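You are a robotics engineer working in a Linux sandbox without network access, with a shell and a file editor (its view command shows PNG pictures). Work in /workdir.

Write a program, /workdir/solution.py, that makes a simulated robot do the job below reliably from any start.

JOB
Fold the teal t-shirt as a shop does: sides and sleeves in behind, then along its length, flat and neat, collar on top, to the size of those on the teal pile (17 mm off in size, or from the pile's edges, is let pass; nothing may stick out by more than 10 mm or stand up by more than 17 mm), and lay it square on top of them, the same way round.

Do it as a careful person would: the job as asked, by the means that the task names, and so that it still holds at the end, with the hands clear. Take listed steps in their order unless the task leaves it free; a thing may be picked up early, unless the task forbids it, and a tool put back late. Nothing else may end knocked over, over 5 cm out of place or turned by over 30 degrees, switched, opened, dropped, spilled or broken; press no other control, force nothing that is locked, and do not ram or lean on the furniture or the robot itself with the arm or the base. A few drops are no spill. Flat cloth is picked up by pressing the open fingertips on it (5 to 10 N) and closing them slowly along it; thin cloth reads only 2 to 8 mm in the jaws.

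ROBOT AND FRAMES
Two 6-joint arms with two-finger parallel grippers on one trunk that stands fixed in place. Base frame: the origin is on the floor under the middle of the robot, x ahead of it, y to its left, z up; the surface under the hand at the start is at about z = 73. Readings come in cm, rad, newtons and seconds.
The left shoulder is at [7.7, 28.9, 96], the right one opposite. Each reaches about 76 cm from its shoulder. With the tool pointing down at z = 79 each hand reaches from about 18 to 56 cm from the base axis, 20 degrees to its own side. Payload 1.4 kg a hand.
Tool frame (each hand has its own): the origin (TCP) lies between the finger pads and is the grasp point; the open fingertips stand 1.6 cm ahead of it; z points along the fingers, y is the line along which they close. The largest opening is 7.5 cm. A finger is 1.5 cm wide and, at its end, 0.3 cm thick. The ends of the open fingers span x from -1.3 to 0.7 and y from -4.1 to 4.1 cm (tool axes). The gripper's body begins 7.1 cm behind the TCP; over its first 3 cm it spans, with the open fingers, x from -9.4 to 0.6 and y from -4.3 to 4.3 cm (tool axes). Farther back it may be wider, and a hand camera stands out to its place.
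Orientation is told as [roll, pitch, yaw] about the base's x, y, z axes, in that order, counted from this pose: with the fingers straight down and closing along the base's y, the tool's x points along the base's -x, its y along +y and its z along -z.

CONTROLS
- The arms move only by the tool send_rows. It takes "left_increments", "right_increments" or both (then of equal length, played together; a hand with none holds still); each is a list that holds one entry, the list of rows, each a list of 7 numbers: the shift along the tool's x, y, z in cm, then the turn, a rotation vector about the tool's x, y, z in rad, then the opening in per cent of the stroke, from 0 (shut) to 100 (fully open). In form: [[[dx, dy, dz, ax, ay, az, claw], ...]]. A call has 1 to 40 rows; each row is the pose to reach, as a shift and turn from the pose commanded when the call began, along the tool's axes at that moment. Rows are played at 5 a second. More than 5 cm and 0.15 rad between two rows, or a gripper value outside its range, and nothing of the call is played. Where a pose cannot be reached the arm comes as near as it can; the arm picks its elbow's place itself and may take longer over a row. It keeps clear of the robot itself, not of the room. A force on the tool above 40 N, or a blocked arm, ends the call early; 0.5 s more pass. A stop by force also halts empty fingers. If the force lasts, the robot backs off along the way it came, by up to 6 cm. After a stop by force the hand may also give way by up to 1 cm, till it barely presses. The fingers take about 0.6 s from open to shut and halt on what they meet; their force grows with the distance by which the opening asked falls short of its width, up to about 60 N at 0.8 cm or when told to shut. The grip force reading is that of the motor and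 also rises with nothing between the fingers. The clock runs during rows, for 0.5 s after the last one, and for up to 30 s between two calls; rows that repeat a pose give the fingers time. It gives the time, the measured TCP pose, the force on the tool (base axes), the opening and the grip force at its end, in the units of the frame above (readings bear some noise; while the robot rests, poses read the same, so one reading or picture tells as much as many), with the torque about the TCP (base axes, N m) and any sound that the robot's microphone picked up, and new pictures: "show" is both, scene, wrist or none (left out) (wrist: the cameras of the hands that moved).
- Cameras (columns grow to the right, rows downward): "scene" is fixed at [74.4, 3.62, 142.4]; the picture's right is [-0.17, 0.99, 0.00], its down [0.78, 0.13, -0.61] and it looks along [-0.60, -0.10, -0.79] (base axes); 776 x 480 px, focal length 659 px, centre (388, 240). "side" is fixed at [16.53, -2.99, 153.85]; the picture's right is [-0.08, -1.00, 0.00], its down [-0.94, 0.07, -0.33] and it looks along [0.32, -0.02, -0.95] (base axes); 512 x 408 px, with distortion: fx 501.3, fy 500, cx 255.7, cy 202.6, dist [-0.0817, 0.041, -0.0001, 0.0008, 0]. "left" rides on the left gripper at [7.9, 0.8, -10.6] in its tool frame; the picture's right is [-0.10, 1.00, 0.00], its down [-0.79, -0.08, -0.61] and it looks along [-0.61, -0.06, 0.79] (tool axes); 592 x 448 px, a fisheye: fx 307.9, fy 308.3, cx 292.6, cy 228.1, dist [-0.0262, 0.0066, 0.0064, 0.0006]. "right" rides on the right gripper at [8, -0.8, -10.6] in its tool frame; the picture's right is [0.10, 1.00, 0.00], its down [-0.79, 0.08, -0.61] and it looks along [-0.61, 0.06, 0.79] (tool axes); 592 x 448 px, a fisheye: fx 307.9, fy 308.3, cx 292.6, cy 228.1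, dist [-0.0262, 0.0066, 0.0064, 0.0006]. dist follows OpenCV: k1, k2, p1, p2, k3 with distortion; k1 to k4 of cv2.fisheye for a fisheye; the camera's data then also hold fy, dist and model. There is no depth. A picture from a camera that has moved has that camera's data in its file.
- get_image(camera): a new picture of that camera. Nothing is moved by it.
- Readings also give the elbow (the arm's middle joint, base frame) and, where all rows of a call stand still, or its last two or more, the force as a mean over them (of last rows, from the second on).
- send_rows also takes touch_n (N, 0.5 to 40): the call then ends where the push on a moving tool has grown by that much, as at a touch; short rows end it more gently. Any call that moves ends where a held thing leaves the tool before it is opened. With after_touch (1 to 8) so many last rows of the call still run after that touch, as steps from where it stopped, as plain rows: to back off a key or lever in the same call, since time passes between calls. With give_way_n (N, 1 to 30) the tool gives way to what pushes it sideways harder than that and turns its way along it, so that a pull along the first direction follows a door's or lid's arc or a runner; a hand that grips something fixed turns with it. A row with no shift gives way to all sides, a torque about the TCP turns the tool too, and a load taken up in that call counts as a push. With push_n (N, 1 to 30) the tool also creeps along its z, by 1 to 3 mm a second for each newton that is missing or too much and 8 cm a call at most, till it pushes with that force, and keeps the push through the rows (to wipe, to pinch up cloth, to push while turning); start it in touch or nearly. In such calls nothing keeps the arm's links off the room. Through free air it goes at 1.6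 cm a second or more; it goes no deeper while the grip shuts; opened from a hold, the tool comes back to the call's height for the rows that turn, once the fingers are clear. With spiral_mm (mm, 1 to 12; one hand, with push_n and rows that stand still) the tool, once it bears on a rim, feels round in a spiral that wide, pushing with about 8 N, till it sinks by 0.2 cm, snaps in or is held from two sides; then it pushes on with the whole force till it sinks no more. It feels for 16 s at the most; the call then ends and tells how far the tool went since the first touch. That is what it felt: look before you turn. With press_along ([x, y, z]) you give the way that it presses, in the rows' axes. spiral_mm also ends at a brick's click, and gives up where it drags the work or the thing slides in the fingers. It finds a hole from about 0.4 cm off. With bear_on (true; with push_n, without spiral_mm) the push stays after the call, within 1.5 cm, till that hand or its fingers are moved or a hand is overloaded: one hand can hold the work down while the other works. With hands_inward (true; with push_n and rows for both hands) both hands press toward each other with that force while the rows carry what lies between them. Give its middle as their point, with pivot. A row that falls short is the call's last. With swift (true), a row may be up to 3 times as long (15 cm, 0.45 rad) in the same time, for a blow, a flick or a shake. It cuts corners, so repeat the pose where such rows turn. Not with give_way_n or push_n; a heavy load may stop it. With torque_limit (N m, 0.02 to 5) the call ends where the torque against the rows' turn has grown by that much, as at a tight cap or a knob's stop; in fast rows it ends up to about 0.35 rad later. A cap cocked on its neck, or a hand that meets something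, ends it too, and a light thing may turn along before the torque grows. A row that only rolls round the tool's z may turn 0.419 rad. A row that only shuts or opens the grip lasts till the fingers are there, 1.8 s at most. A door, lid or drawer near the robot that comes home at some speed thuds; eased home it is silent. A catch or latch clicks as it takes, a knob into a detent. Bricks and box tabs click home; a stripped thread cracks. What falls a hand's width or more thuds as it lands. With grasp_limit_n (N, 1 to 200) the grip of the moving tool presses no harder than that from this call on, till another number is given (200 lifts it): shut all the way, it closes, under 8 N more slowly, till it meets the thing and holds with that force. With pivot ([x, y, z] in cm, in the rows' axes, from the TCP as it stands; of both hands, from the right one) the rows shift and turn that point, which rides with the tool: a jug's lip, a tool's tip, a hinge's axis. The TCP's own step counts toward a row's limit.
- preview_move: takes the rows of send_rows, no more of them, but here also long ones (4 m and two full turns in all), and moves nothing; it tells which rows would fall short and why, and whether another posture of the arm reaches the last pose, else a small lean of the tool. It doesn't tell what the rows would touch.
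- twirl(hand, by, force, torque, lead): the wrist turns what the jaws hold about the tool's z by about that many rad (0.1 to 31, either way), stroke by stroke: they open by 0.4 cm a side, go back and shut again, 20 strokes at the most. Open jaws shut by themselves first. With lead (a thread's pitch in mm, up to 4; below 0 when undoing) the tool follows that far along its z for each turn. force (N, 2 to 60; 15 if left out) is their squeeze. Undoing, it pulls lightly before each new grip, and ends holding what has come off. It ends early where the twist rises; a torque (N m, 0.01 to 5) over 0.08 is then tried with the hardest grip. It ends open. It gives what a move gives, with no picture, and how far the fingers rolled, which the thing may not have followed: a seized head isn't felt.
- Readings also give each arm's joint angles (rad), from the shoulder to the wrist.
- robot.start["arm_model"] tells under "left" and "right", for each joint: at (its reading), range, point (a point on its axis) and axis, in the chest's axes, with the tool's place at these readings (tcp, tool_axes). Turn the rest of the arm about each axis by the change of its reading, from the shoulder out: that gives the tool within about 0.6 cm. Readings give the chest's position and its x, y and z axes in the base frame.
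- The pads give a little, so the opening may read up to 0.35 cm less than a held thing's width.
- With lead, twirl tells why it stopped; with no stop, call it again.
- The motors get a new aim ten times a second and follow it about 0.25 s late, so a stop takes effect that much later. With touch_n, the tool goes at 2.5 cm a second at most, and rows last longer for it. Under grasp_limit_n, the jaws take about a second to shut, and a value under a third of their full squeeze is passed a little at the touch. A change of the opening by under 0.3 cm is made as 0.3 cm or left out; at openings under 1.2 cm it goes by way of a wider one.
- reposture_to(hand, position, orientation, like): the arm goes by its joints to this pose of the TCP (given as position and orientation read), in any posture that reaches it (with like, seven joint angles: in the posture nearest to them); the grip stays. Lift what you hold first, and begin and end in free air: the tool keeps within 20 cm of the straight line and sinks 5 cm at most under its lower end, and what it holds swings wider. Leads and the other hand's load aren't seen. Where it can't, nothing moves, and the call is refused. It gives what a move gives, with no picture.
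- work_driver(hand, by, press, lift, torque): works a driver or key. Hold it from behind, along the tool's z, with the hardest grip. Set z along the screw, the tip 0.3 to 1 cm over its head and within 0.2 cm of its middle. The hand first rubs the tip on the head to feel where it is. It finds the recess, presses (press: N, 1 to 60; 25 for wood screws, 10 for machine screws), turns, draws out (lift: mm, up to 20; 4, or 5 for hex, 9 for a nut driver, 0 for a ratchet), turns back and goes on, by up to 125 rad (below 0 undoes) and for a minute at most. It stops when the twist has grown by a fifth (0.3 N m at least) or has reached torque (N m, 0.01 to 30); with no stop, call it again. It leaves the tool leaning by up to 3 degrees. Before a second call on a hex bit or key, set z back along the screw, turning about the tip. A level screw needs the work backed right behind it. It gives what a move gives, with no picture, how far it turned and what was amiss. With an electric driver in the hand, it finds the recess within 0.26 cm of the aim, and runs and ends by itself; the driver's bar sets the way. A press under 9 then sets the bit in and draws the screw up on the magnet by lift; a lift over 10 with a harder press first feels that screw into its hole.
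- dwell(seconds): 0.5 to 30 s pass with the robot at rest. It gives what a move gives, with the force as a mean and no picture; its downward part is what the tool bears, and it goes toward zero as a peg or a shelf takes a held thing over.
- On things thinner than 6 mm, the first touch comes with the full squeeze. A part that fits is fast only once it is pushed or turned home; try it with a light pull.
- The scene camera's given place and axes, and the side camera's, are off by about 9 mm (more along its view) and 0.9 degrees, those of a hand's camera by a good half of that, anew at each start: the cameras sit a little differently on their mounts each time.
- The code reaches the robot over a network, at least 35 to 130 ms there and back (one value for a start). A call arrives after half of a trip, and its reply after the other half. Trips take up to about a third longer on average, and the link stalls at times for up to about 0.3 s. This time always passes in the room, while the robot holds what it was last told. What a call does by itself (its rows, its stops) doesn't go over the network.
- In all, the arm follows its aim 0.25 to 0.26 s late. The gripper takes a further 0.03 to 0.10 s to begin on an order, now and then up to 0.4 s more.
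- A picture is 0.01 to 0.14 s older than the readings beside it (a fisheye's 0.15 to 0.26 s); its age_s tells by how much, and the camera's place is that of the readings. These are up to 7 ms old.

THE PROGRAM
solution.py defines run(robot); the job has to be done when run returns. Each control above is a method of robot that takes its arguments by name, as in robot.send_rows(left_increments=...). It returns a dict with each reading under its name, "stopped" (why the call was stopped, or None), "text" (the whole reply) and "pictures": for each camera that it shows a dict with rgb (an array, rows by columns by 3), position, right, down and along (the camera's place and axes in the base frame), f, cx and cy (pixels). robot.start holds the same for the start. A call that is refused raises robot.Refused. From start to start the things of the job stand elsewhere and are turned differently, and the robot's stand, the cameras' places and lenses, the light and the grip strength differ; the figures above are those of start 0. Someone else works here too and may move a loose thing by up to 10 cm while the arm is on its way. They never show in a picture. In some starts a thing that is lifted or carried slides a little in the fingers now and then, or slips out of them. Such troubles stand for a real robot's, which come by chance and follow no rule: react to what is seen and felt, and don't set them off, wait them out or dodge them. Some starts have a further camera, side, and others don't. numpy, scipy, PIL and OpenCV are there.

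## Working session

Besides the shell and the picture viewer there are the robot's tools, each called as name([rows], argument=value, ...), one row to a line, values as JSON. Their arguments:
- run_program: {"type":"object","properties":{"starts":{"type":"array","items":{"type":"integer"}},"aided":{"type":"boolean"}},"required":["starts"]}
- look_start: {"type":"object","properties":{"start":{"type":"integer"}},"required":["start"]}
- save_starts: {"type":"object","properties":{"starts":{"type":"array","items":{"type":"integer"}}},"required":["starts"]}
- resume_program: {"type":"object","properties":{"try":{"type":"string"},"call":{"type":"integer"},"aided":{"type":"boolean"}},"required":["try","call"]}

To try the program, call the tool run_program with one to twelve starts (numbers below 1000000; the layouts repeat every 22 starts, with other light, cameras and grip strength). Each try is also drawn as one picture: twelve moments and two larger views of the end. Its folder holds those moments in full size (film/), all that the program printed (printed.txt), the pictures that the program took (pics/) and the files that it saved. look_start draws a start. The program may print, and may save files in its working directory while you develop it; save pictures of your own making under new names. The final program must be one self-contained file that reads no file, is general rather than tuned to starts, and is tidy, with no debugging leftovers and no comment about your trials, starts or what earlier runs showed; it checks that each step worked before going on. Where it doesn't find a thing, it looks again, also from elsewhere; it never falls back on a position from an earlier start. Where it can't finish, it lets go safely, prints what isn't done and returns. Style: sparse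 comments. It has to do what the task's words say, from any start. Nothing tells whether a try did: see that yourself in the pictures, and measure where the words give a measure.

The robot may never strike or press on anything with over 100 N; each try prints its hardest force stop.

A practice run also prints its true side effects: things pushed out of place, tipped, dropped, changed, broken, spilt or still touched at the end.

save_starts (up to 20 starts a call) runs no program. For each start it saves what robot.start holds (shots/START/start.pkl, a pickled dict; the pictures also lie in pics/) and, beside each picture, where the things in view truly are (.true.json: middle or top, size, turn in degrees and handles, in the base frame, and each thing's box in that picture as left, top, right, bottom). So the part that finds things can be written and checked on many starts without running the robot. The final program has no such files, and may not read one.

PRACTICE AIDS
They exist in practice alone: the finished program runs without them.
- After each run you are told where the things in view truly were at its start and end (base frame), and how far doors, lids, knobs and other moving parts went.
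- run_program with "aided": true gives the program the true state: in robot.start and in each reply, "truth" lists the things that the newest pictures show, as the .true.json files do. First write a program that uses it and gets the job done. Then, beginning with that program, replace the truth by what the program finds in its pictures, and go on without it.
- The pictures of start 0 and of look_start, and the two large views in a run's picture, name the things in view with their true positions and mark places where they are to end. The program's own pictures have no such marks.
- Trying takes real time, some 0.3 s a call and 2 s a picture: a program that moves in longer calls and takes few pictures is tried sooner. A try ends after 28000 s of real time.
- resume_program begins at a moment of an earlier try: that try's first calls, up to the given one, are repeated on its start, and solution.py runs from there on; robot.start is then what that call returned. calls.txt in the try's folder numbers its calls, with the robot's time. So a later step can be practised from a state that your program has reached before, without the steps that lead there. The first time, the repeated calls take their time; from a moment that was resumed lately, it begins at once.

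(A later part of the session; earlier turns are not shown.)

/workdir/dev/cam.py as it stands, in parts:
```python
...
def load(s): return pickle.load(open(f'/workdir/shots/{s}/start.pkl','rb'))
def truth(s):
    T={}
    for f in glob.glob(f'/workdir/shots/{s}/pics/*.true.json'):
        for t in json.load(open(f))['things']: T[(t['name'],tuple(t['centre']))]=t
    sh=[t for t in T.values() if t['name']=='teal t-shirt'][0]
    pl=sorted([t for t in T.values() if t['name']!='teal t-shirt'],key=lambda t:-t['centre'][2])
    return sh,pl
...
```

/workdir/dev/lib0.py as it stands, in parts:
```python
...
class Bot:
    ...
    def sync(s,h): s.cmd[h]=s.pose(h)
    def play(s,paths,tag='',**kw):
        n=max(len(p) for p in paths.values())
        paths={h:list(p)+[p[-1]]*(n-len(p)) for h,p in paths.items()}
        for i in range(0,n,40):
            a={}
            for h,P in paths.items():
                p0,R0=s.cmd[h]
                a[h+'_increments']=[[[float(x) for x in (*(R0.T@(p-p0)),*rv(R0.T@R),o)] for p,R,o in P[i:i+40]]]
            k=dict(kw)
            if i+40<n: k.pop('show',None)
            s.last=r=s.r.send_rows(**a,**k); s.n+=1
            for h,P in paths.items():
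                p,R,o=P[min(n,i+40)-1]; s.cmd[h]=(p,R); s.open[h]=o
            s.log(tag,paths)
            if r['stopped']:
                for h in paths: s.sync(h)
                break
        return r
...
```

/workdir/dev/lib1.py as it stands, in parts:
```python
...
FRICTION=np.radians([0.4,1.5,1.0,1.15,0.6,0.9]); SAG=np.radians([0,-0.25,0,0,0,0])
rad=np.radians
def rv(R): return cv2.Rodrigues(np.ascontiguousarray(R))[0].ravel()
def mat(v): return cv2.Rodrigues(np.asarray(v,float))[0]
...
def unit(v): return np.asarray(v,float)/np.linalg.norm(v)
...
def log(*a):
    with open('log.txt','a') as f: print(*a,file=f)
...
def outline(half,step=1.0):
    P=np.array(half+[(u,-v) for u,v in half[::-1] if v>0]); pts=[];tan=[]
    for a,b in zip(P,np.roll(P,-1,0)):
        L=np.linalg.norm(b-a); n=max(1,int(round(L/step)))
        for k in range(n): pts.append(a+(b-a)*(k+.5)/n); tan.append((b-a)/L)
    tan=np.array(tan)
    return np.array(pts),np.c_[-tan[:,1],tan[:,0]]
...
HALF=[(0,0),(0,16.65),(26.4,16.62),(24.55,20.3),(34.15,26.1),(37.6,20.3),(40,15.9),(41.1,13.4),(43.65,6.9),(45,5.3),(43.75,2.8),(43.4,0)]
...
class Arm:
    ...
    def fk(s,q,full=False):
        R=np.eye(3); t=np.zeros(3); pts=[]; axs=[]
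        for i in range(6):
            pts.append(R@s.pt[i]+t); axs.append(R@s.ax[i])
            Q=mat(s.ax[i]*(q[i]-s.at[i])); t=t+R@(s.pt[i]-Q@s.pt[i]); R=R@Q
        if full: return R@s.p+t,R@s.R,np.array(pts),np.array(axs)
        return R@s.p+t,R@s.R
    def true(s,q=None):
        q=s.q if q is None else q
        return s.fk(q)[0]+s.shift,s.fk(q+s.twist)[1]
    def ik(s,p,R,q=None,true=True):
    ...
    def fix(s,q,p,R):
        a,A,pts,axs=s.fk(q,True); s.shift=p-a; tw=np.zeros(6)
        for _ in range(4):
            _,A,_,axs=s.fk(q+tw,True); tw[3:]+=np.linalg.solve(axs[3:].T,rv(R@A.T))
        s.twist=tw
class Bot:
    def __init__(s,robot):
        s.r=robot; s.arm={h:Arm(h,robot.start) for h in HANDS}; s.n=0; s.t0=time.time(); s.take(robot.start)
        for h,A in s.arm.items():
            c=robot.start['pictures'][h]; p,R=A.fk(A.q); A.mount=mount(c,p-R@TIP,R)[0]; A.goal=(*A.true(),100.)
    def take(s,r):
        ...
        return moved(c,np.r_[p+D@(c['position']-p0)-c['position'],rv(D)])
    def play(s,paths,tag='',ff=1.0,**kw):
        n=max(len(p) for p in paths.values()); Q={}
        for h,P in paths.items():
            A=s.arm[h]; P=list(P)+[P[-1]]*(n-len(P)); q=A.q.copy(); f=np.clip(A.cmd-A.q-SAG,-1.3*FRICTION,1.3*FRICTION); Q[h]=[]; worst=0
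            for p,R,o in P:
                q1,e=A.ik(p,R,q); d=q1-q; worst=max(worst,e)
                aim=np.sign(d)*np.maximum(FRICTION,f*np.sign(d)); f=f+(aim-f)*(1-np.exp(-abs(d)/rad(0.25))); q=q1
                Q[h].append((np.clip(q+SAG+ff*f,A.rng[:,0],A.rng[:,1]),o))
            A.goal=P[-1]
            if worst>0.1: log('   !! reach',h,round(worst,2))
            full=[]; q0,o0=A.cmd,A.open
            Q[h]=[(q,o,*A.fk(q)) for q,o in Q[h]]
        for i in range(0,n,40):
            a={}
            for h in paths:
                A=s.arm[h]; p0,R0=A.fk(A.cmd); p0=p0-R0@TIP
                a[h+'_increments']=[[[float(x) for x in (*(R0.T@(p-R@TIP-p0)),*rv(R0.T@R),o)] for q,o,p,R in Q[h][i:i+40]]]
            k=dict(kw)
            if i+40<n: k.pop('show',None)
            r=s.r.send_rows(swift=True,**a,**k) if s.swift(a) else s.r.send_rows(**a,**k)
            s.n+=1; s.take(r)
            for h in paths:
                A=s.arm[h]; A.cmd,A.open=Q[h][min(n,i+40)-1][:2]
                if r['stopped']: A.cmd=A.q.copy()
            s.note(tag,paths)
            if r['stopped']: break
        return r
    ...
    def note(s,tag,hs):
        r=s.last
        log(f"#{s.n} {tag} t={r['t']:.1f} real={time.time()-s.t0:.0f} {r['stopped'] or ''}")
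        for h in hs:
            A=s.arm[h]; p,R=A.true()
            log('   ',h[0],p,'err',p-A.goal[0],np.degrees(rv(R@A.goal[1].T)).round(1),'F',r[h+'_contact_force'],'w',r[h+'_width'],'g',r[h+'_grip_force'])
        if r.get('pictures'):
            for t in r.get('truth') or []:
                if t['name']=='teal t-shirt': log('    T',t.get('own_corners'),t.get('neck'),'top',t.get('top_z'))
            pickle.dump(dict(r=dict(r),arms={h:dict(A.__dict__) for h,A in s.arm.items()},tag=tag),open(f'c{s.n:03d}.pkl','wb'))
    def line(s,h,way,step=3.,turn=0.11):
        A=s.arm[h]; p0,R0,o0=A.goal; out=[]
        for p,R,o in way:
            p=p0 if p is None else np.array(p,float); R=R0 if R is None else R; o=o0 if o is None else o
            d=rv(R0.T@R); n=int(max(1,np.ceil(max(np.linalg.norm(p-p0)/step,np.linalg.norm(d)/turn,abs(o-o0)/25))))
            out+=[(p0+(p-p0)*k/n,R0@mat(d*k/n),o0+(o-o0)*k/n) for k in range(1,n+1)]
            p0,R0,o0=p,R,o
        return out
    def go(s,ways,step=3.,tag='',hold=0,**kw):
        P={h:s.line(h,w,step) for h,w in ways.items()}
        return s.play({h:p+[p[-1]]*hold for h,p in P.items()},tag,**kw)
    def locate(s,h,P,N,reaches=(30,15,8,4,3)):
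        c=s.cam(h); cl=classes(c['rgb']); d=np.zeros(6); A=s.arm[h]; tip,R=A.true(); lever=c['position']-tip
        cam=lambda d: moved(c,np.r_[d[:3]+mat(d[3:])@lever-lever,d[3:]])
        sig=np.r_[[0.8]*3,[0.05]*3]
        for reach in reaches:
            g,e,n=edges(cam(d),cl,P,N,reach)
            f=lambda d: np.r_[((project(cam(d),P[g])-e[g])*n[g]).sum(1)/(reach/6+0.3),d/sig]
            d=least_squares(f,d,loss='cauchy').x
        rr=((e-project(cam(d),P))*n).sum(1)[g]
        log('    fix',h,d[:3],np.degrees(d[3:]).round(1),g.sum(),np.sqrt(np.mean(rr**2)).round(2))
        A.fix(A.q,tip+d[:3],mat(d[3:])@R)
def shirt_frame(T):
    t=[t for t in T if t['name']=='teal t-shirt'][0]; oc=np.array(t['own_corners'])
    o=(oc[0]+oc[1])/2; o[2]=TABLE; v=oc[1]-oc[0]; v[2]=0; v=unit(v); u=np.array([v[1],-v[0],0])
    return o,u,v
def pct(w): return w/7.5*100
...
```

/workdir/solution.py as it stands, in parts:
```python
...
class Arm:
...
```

View /workdir/dev/o.png

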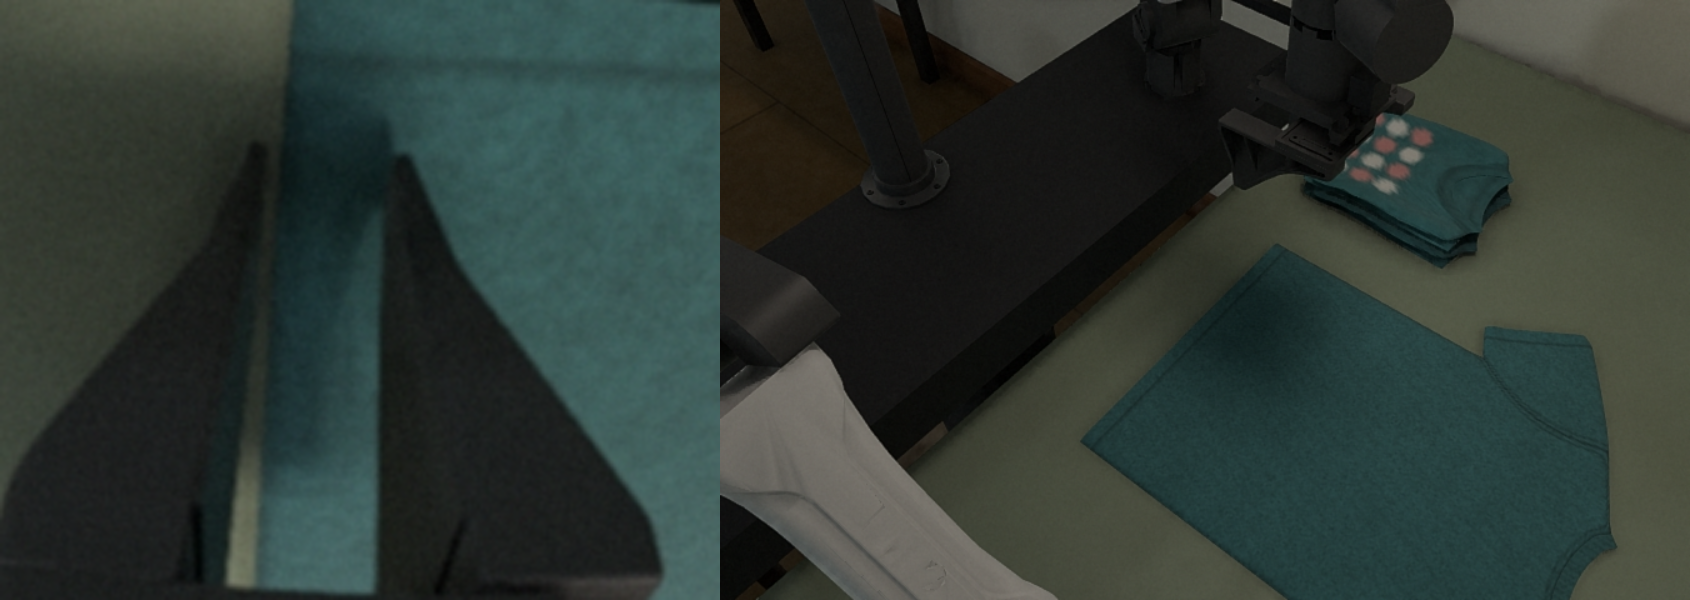

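```bash
cd /workdir; python3 - <<'E'
s=open('dev/lib1.py').read()
s=s.replace("rad=np.radians\n","rad=np.radians; GAIN=np.array([80,80,80,10,10,10.])\n")
s=s.replace("A.goal=(*A.true(),100.)","A.goal=(*A.true(),100.,0.); A.lag=np.zeros(6); A.load=np.zeros(6)")
old=s[s.index("    def play(s,paths"):s.index("        for i in range(0,n,40):")]
new='''    def play(s,paths,tag='',**kw):
        n=max(len(p) for p in paths.values()); Q={}
        for h,P in paths.items():
            A=s.arm[h]; P=list(P)+[P[-1]]*(n-len(P)); q=A.q.copy(); f=np.clip(A.cmd-A.q-SAG-A.load,-1.3*FRICTION,1.3*FRICTION); Q[h]=[]; worst=0
            if A.goal[3]>0: q=A.ik(*A.goal[:2])[0]; f=A.lag
            for p,R,o,F in P:
                q1,e=A.ik(p,R,q); d=q1-q; worst=max(worst,e)
                aim=np.sign(d)*np.maximum(FRICTION,f*np.sign(d)); f=f+(aim-f)*(1-np.exp(-abs(d)/rad(0.25))); q=q1
                a,_,pts,axs=A.fk(q,True); A.load=-F*np.cross(axs,a-pts)[:,2]/100/GAIN
                Q[h].append((np.clip(q+SAG+f+A.load,A.rng[:,0],A.rng[:,1]),o))
            A.goal=P[-1]; A.lag=f
            if worst>0.1: log('   !! reach',h,round(worst,2))
            Q[h]=[(q,o,*A.fk(q)) for q,o in Q[h]]
'''
s=s.replace(old,new)
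s=s.replace("if r['stopped']: A.cmd=A.q.copy()","if r['stopped']: A.cmd=A.q.copy(); A.load=np.zeros(6); A.goal=(*A.true(),A.goal[2],0.)")
old=s[s.index("    def line(s,h,way"):s.index("    def go(s,ways")]
new='''    def line(s,h,way,step=3.,turn=0.11):
        A=s.arm[h]; p0,R0,o0,F0=A.goal; out=[]
        for p,R,o,*F in way:
            p=p0 if p is None else np.array(p,float); R=R0 if R is None else R; o=o0 if o is None else o; F=F[0] if F else 0.
            d=rv(R0.T@R); n=int(max(1,np.ceil(max(np.linalg.norm(p-p0)/step,np.linalg.norm(d)/turn,abs(o-o0)/25))))
            out+=[(p0+(p-p0)*k/n,R0@mat(d*k/n),o0+(o-o0)*k/n,F0+(F-F0)*k/n) for k in range(1,n+1)]
            p0,R0,o0,F0=p,R,o,F
        return out
'''
s=s.replace(old,new)
s=s.replace("def locate(s,h,P,N,reaches=(30,15,8,4,3)):","def locate(s,h,P,N,reaches=(30,15,8,4,3),apply=True):")
s=s.replace("        A.fix(A.q,tip+d[:3],mat(d[3:])@R)","""        if not apply: return
        raw=A.fk(A.q)[0]; tip=tip+d[:3]; ray=mat(d[3:])@lever; tip=tip+ray*(raw[2]-tip[2])/ray[2]
        A.fix(A.q,tip,mat(d[3:])@R); A.goal=(*A.true(),*A.goal[2:]); log('    shift',A.shift,np.degrees(A.twist[3:]).round(1))""")
s=s.replace("'g',r[h+'_grip_force'])","'g',r[h+'_grip_force'])")
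open('dev/lib2.py','w').write(s)
E
cat > dev/e5.py <<'E'
SG={'left':1,'right':-1}; OTHER={'left':'right','right':'left'}
class Frame:
    def __init__(s,x,y,yaw):
        s.o=np.array([x,y,TABLE]); s.yaw=yaw; s.u=np.array([np.cos(yaw),np.sin(yaw),0]); s.v=np.cross(UP,s.u)
    def __call__(s,a,c,z=0.): return s.o+a*s.u+c*s.v+z*UP
    def tool(s,fwd=0,left=0,turn=0): return tool(s.yaw+rad(turn),rad(fwd)*s.u+rad(left)*s.v)
    def mix(s,t,k): return Frame(*(s.o+(t.o-s.o)*k)[:2],s.yaw+(t.yaw-s.yaw)*k)
def frame(b):
    o,u,v=shirt_frame(b.last['truth']); return Frame(o[0],o[1],np.arctan2(u[1],u[0]))
def model(S,keep=None):
    pts,nrm=outline(HALF)
    if keep is not None: k=pts[:,1]*keep>-6; pts,nrm=pts[k],nrm[k]
    return S.o+pts[:,:1]*S.u+pts[:,1:]*S.v+0.2*UP,nrm[:,:1]*S.u+nrm[:,1:]*S.v
def floor(R,w):
    return -min((R@[x,y,0])[2] for x in(-0.5,1.0) for y in(-w/2-0.1,w/2+0.1))
def reach(b,h,p,make,lo=0,hi=45):
    A=b.arm[h]; out=unit((p-A.base)*[1,1,0])
    for t in range(lo,hi+1,3):
        if A.ik(p+1.5*out,make(t))[1]<0.05: break
    return make(t)
def home(b,first=None,tag='home'):
    W={h:b.line(h,[(b.arm[h].goal[0]*[1,1,0]+UP*max(84,b.arm[h].goal[0][2]),None,None),((36,SG[h]*20,93),tool(0),100)],4.5) for h in HANDS}
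    if first: h=OTHER[first]; W[h]=W[h][:2]+[W[h][1]]*3+W[h][2:]
    b.play({h:w+[w[-1]] for h,w in W.items()},tag,show='both')
def drag(b,S,T,a=18,c=13,F=3):
    R={}
    for h in HANDS:
        A=b.arm[h]; back=unit((A.base-S(a,SG[h]*c))*[1,1,0])
        R[h]=[reach(b,h,X(a,SG[h]*c),lambda t: tool(X.yaw,back*rad(t))) for X in(S,T)]
    z={h:[floor(r,1.5)+0.2 for r in R[h]] for h in HANDS}
    b.go({h:[(S(a,SG[h]*c,6),R[h][0],pct(1.5)),(S(a,SG[h]*c,z[h][0]+1.5),None,None)] for h in HANDS},step=4,tag='above')
    b.go({h:[(S(a,SG[h]*c,z[h][0]),None,None),(None,None,None,F)] for h in HANDS},step=0.7,tag='press',show='both')
    n=int(max(np.linalg.norm(S(a,SG[h]*c)-T(a,SG[h]*c)) for h in HANDS)/1.5)+1; P={}
    for h in HANDS:
        d=rv(R[h][0].T@R[h][1])
        P[h]=[(S.mix(T,i/n)(a,SG[h]*c,z[h][0]+(z[h][1]-z[h][0])*i/n),R[h][0]@mat(d*i/n),pct(1.5),F) for i in range(1,n+1)]
    b.play(P,'drag',show='both')
    home(b)
def side(b,own,S,T,V,keep):
    opp=OTHER[own]; g=SG[own]; w=V['w']; us=V['us']
    uh=max(2.2,24.5-S(0,g*16.6)[0])
    U={own:us,opp:uh}; E={own:20.3+(us-24.55)*0.604,opp:16.65}
    mid={h:E[h]+V['out']-w/2 for h in HANDS}; G={h:mid[h]-w/2 for h in HANDS}
    R={own:reach(b,own,S(us,g*mid[own]),lambda t:S.tool(-t,g*V['lean'])),opp:S.tool(10,g*V['lean'])}
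    z={h:floor(R[h],w) for h in HANDS}
    b.go({h:[(S(U[h],g*mid[h],8),R[h],pct(w)),(S(U[h],g*mid[h],z[h]+2.5),None,None)] for h in HANDS},step=4,tag='above',hold=2,show='wrist')
    for h in HANDS: b.locate(h,*model(S,keep))
    b.go({h:[(S(U[h],g*mid[h],z[h]+1.2),R[h],None),(S(U[h],g*mid[h],z[h]),None,None),(None,None,None,V['F'])] for h in HANDS},step=0.6,tag='press',show='both')
    for h in HANDS: b.locate(h,*model(S,keep),apply=False)
    n=int(w/0.5); kw={'grasp_limit_n':V['lim']} if V['lim'] else {}
    b.play({h:[(S(U[h],g*(mid[h]-w/2*i/n),floor(R[h],w*(1-i/n))),R[h],pct(w)*(1-i/n),V['F']) for i in range(1,n+1)] for h in HANDS},'close',show='both',**kw)
    P={h:[] for h in HANDS}; n=int(max(np.linalg.norm(S(U[h],g*G[h])-T(U[h],g*G[h])) for h in HANDS)/2)+1
    R1={own:reach(b,own,T(us,g*G[own],2),lambda t:T.tool(-t,g*V['lean'])),opp:reach(b,opp,T(uh,g*G[opp],2),lambda t:T.tool(10,-g*t))}
    blend=lambda A,B,k: A@mat(rv(A.T@B)*k)
    for h in HANDS:
        P[h]=[(S(U[h],g*G[h],1),R[h],0,0)]+[(S.mix(T,i/n)(U[h],g*G[h],1.5),blend(R[h],R1[h],i/n),0,0) for i in range(1,n+1)]
    b.play(P,'pull',show='both')
    end={h:2*9.45-G[h]+0.5 for h in HANDS}
    R2={own:reach(b,own,T(us,g*end[own],2),lambda t:T.tool(-t,0),hi=42),opp:T.tool(12,-g*25)}
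    n=14
    for h in HANDS:
        L=(G[h]-end[h])/2; th=np.pi*np.arange(1,n+1)/n
        P[h]=[(T(U[h],g*(G[h]-L+L*np.cos(t)),1.6+V['k']*(L-0.8)*np.sin(t)),blend(R1[h],R2[h],min(1,t/2.6)),0,0) for t in th]
    b.play({h:p[:7] for h,p in P.items()},'half',show='both')
    b.play({h:p[7:] for h,p in P.items()},'over',show='both')
    b.go({h:[(None,None,pct(1.6))] for h in HANDS},tag='open',show='wrist')
    b.go({h:[(b.arm[h].goal[0]-g*1.5*T.v+1.2*UP,None,None),(b.arm[h].goal[0]-g*2*T.v+6*UP,None,None)] for h in HANDS},step=1.5,tag='off')
    home(b,opp)
def run(robot):
    b=Bot(robot); S=frame(b); st=int(os.getcwd().split('start')[-1].split('_')[0])
    k=st//22%6
    V=dict(zip(('w','out','lean','F','lim'),[(2.5,0.4,5,5,8),(3.5,0.5,4,5,8),(3,-0.6,0,7,8),(2.5,0.4,5,3,None),(2,0.5,8,5,15),(4,1.2,4,5,4)][k]))
    V.update(dict(us=33,k=0.8) if (st%22==16)==(k%2==0) else dict(us=29.5,k=0.55)); log(V)
    for h in HANDS: b.locate(h,*model(S),(40,30,15,8,4,3))
    if st%22!=16:
        drag(b,S,Frame(22.5,-4,0)); S=frame(b); log('after drag',S.o,np.degrees(S.yaw))
    side(b,'left',S,Frame(22.5,4,0),V,None)
    T=Frame(22.5,4,0)
    t=[t for t in b.last['truth'] if t['name']=='teal t-shirt'][0]; a=np.array(t['own_corners'][0]); d=np.array(t['neck'])-a
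    yaw=np.arctan2(d[1],d[0])-np.arctan2(16.65,43.4); S=Frame(a[0]-16.65*np.sin(yaw),a[1]+16.65*np.cos(yaw),yaw); log('after left',S.o,np.degrees(S.yaw))
    side(b,'right',S,Frame(22.5,1,0),V,-1)
E
cat dev/lib2.py dev/e5.py > solution.py; python3 -c "import solution"
```

```text
(no output)
```

```bash
cd /workdir; cat > dev/mock.py <<'E'
import sys,os,pickle,importlib,numpy as np
sys.path.insert(0,'/workdir'); sys.path.insert(0,'/workdir/dev')
from cam import load,truth
import solution as S
from scipy.spatial.transform import Rotation as Rot
class Mock:
    class Refused(Exception): pass
    def __init__(s,n):
        s.start=load(n%22); t,p=truth(n%22); s.start['truth']=[t]+p; s.A={h:S.Arm(h,s.start) for h in S.HANDS}; s.r=dict(s.start)
    def send_rows(s,swift=False,show=None,**k):
        r=dict(s.r); r['stopped']=None; r['pictures']=s.start['pictures'] if show else {}
        for h,A in s.A.items():
            if h+'_increments' not in k: continue
            rows=np.array(k[h+'_increments'][0]); assert len(rows)<=40 and rows[:,6].min()>=0 and rows[:,6].max()<=100
            full=np.vstack([np.zeros(7),rows]); m=3 if swift else 1
            assert np.linalg.norm(np.diff(full[:,:3],axis=0),axis=1).max()<=5*m
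            assert max(np.linalg.norm(S.rv(S.mat(x[3:6]).T@S.mat(y[3:6]))) for x,y in zip(full,full[1:]))<=0.15*m
            p0,R0=A.fk(A.cmd); p0=p0-R0@S.TIP
            for x in rows:
                R=R0@S.mat(x[3:6]); A.cmd=A.ik(p0+R0@x[:3]+R@S.TIP,R,A.cmd)[0]
            d=A.cmd-S.SAG-A.q; A.q=A.q+np.sign(d)*np.maximum(abs(d)-S.FRICTION,0)
            p,R=A.fk(A.q); r[h+'_position']=list(p-R@S.TIP); r[h+'_orientation']=list(Rot.from_matrix(R@S.DOWN).as_euler('xyz'))
            q=np.zeros(7); q[S.JOINTS]=A.q; r[h+'_joint angles']=list(q); r[h+'_width']=max(0.3,rows[-1,6]*0.075); n=len(rows)
        r['t']=r['t']+n*0.2+0.6; s.r=r; return r
if __name__=='__main__':
    n=int(sys.argv[1]); d=f'/tmp/mock/x_start{n}'; os.makedirs(d,exist_ok=True); os.chdir(d)
    if os.path.exists('log.txt'): os.remove('log.txt')
    S.Bot.locate=lambda *a,**k: None; S.pickle.dump=lambda *a: None
    S.run(Mock(n)); print(open('log.txt').read())
E
python3 dev/mock.py 16 | cut -c1-110 | grep -v ' T \['
```

```text
{'w': 2.5, 'out': 0.4, 'lean': 5, 'F': 5, 'lim': 8, 'us': 33, 'k': 0.8}
#1 above t=3.2 real=0 
    l [52.17 20.63 74.93] err [-1.07  0.16 -0.74] [0.3 2.  0. ] F [-0.3, 0.4, 0.2] w 2.4999999999999996 g 0.1
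    r [24.49 10.42 74.81] err [-0.04 -0.07 -0.89] [ 0.3 -0.2  0. ] F [-0.1, 0.5, 0.1] w 2.4999999999999996 g 0
#2 press t=5.2 real=0 
    l [52.5  20.59 71.52] err [-0.74  0.12 -1.65] [ 0.2  1.6 -0.1] F [-0.3, 0.4, 0.2] w 2.4999999999999996 g 0
    r [24.45 10.16 71.51] err [-0.08 -0.34 -1.69] [-0.6 -0.1 -0. ] F [-0.1, 0.5, 0.1] w 2.4999999999999996 g 0
#3 close t=6.8 real=0 
    l [52.61 19.32 71.37] err [-0.68  0.1  -1.69] [ 0.2  1.4 -0.1] F [-0.3, 0.4, 0.2] w 0.3 g 0.1
    r [24.73  9.03 71.54] err [ 0.15 -0.22 -1.56] [-0.6 -0.7  0. ] F [-0.1, 0.5, 0.1] w 0.3 g 0.1
#4 pull t=8.6 real=0 
    l [55.08 27.32 72.76] err [-0.42  0.02 -1.74] [0.1 1.2 0. ] F [-0.3, 0.4, 0.2] w 0.3 g 0.1
    r [26.34 18.57 74.5 ] err [-0.06  0.02 -0.  ] [-0.   0.   0.1] F [-0.1, 0.5, 0.1] w 0.3 g 0.1
#5 half t=10.6 real=0 
    l [55.92 13.56 83.74] err [ 0.42 -0.14 -1.1 ] [0.1 0.3 0. ] F [-0.3, 0.4, 0.2] w 0.3 g 0.1
    r [26.41 13.71 77.84] err [ 0.01  0.01 -0.  ] [ 0. -0.  0.] F [-0.1, 0.5, 0.1] w 0.3 g 0.1
#6 over t=12.6 real=0 
    l [54.96  0.45 73.96] err [-0.54  0.35 -0.64] [ 0.6  0.9 -0. ] F [-0.3, 0.4, 0.2] w 0.3 g 0.1
    r [25.6   7.98 72.51] err [-0.8  -0.87 -2.09] [-2.2  2.   0. ] F [-0.1, 0.5, 0.1] w 0.3 g 0.1
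#7 open t=13.4 real=0 
    l [55.56  0.06 74.62] err [ 0.06 -0.04  0.02] [-0.1 -0.2 -0. ] F [-0.3, 0.4, 0.2] w 1.6 g 0.1
    r [26.39  8.85 74.6 ] err [-0. -0. -0.] [-0.  0.  0.] F [-0.1, 0.5, 0.1] w 1.6 g 0.1
   !! reach left 1.69
#8 off t=15.2 real=1 
    l [54.74 -1.38 79.42] err [-0.76  0.53 -1.18] [ 1.2  1.6 -0. ] F [-0.3, 0.4, 0.2] w 1.6 g 0.1
    r [27.24  7.71 81.37] err [0.84 0.86 0.77] [ 1.4 -1.3  0. ] F [-0.1, 0.5, 0.1] w 1.6 g 0.1
   !! reach left 7.33
#9 home t=18.2 real=1 
    l [35.97 20.01 92.96] err [-0.03  0.01 -0.04] [-0.  -0.1 -0. ] F [-0.3, 0.4, 0.2] w 7.5 g 0.1
    r [ 36.   -20.    93.01] err [0.   0.   0.01] [-0. -0. -0.] F [-0.1, 0.5, 0.1] w 7.5 g 0.1
after left [21.29 -5.47 73.  ] 2.436088016793494
   !! reach left 21.97
#10 above t=22.0 real=1 
    l [17.08 -6.32 61.39] err [ -7.39  14.82 -14.32] [19.1  9.1  0.6] F [-0.3, 0.4, 0.2] w 2.4999999999999996 
    r [ 54.25 -28.6   74.95] err [-1.06 -0.01 -0.77] [-0.  2. -0.] F [-0.1, 0.5, 0.1] w 2.4999999999999996 g 0
   !! reach left 22.44
#11 press t=24.0 real=1 
    l [16.19 -4.47 58.5 ] err [ -8.27  16.67 -14.7 ] [21.9  9.9  1.4] F [-0.3, 0.4, 0.2] w 2.4999999999999996 
    r [ 54.44 -28.61  71.51] err [-0.87 -0.02 -1.72] [-0.   1.9  0.1] F [-0.1, 0.5, 0.1] w 2.4999999999999996 
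   !! reach left 21.91
#12 close t=25.6 real=1 
    l [17.32 -5.83 60.03] err [ -7.09  14.07 -13.07] [19.4  8.6  1.2] F [-0.3, 0.4, 0.2] w 0.3 g 0.1
    r [ 54.32 -27.34  71.3 ] err [-0.93  0.01 -1.81] [0.1 2.  0.1] F [-0.1, 0.5, 0.1] w 0.3 g 0.1
   !! reach left 19.49
#13 pull t=27.2 real=1 
    l [ 24.92 -13.39  74.13] err [-0.08  0.16 -0.37] [ 0.2 -0.   0. ] F [-0.3, 0.4, 0.2] w 0.3 g 0.1
    r [ 55.5 -22.3  74.5] err [-0.  0.  0.] [-0.  0.  0.] F [-0.1, 0.5, 0.1] w 0.3 g 0.1
#14 half t=29.2 real=2 
    l [24.91 -8.55 77.49] err [-0.1   0.15 -0.35] [ 0.1  0.  -0. ] F [-0.3, 0.4, 0.2] w 0.3 g 0.1
    r [55.84 -8.54 83.29] err [ 0.34  0.16 -1.56] [-0.4  0.8  0. ] F [-0.1, 0.5, 0.1] w 0.3 g 0.1
#15 over t=31.2 real=2 
    l [24.06 -2.89 72.46] err [-0.94  0.96 -2.14] [ 2.2  2.2 -0. ] F [-0.3, 0.4, 0.2] w 0.3 g 0.1
    r [55.5  4.9 74.6] err [-0. -0. -0.] [ 0. -0.  0.] F [-0.1, 0.5, 0.1] w 0.3 g 0.1
#16 open t=32.0 real=2 
    l [25.03 -3.82 74.52] err [ 0.02  0.03 -0.08] [-0.2 -0.2 -0. ] F [-0.3, 0.4, 0.2] w 1.6 g 0.1
    r [55.52  4.92 74.61] err [0.02 0.01 0.01] [ 0.  -0.1  0. ] F [-0.1, 0.5, 0.1] w 1.6 g 0.1
   !! reach right 0.92
#17 off t=33.8 real=2 
    l [25.68 -2.42 81.05] err [ 0.68 -0.57  0.45] [-1.  -1.2 -0. ] F [-0.3, 0.4, 0.2] w 1.6 g 0.1
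    r [55.08  6.54 79.79] err [-0.42 -0.36 -0.81] [-0.8  0.9  0. ] F [-0.1, 0.5, 0.1] w 1.6 g 0.1
   !! reach right 6.18
#18 home t=37.0 real=2 
    l [35.62 20.2  91.64] err [-0.38  0.2  -1.36] [0.8 2.4 0. ] F [-0.3, 0.4, 0.2] w 7.5 g 0.1
    r [ 35.96 -20.04  92.97] err [-0.04 -0.04 -0.03] [-0.1  0.1  0. ] F [-0.1, 0.5, 0.1] w 7.5 g 0.1
```

```bash
cd /workdir; python3 - <<'E'
s=open('dev/e5.py').read()
s=s.replace("[(b.arm[h].goal[0]*[1,1,0]+UP*max(84,b.arm[h].goal[0][2]),None,None),","[(b.arm[h].goal[0]+4*UP+3*unit((b.arm[h].base-b.arm[h].goal[0])*[1,1,0]),None,None),")
s=s.replace("(b.arm[h].goal[0]-g*2*T.v+6*UP,None,None)","(b.arm[h].goal[0]-g*1.5*T.v+4*UP,None,None)")
open('dev/e5.py','w').write(s)
E
cat dev/lib2.py dev/e5.py > solution.py; for s in 2 26 51 67 100 124; do echo $s; python3 dev/mock.py $s | cut -c1-110 | grep -E '^#|!!|Error' | head -7 | tr '\n' ' '; echo; done
```

```text
2
#1 above t=2.4 real=0  #2 press t=3.8 real=0  #3 drag t=5.8 real=0  #4 home t=8.0 real=0  #5 above t=10.8 real=0  #6 press t=12.8 real=0  #7 close t=14.4 real=0  
26
#1 above t=2.2 real=0  #2 press t=3.6 real=0  #3 drag t=6.4 real=0  #4 home t=8.6 real=0     !! reach right 34.59 #5 above t=12.6 real=1     !! reach right 35.08 
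51
#1 above t=2.4 real=0  #2 press t=3.8 real=0  #3 drag t=6.0 real=0  #4 home t=8.2 real=0     !! reach right 22.2 #5 above t=11.6 real=1     !! reach right 22.73 
67
#1 above t=2.4 real=0  #2 press t=3.8 real=0  #3 drag t=6.2 real=0  #4 home t=8.4 real=0     !! reach right 16.59 #5 above t=11.8 real=1     !! reach right 16.73 
100

124
#1 above t=2.6 real=0  #2 press t=4.0 real=0  #3 drag t=6.0 real=0  #4 home t=8.2 real=0  #5 above t=11.0 real=0  #6 press t=13.0 real=0  #7 close t=15.2 real=0  
Traceback (most recent call last):
  File "/workdir/dev/mock.py", line 29, in <module>
    S.run(Mock(n)); print(open('log.txt').read())
    ~~~~~^^^^^^^^^
  File "/workdir/solution.py", line 284, in run
    side(b,'left',S,Frame(22.5,4,0),V,None)
    ~~~~^^^^^^^^^^^^^^^^^^^^^^^^^^^^^^^^^^^
  File "/workdir/solution.py", line 264, in side
    b.play(P,'pull',show='both')
    ~~~~~~^^^^^^^^^^^^^^^^^^^^^^
  File "/workdir/solution.py", line 154, in play
    r=s.r.send_rows(swift=True,**a,**k) if s.swift(a) else s.r.send_rows(**a,**k)
      ~~~~~~~~~~~~~^^^^^^^^^^^^^^^^^^^^
  File "/workdir/dev/mock.py", line 17, in send_rows
    assert max(np.linalg.norm(S.rv(S.mat(x[3:6]).T@S.mat(y[3:6]))) for x,y in zip(full,full[1:]))<=0.15*m
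           ^^^^^^^^^^^^^^^^^^^^^^^^^^^^^^^^^^^^^^^^^^^^^^^^^^^^^^^^^^^^^^^^^^^^^^^^^^^^^^^^^^^^^^^^^^^^^^
AssertionError
```

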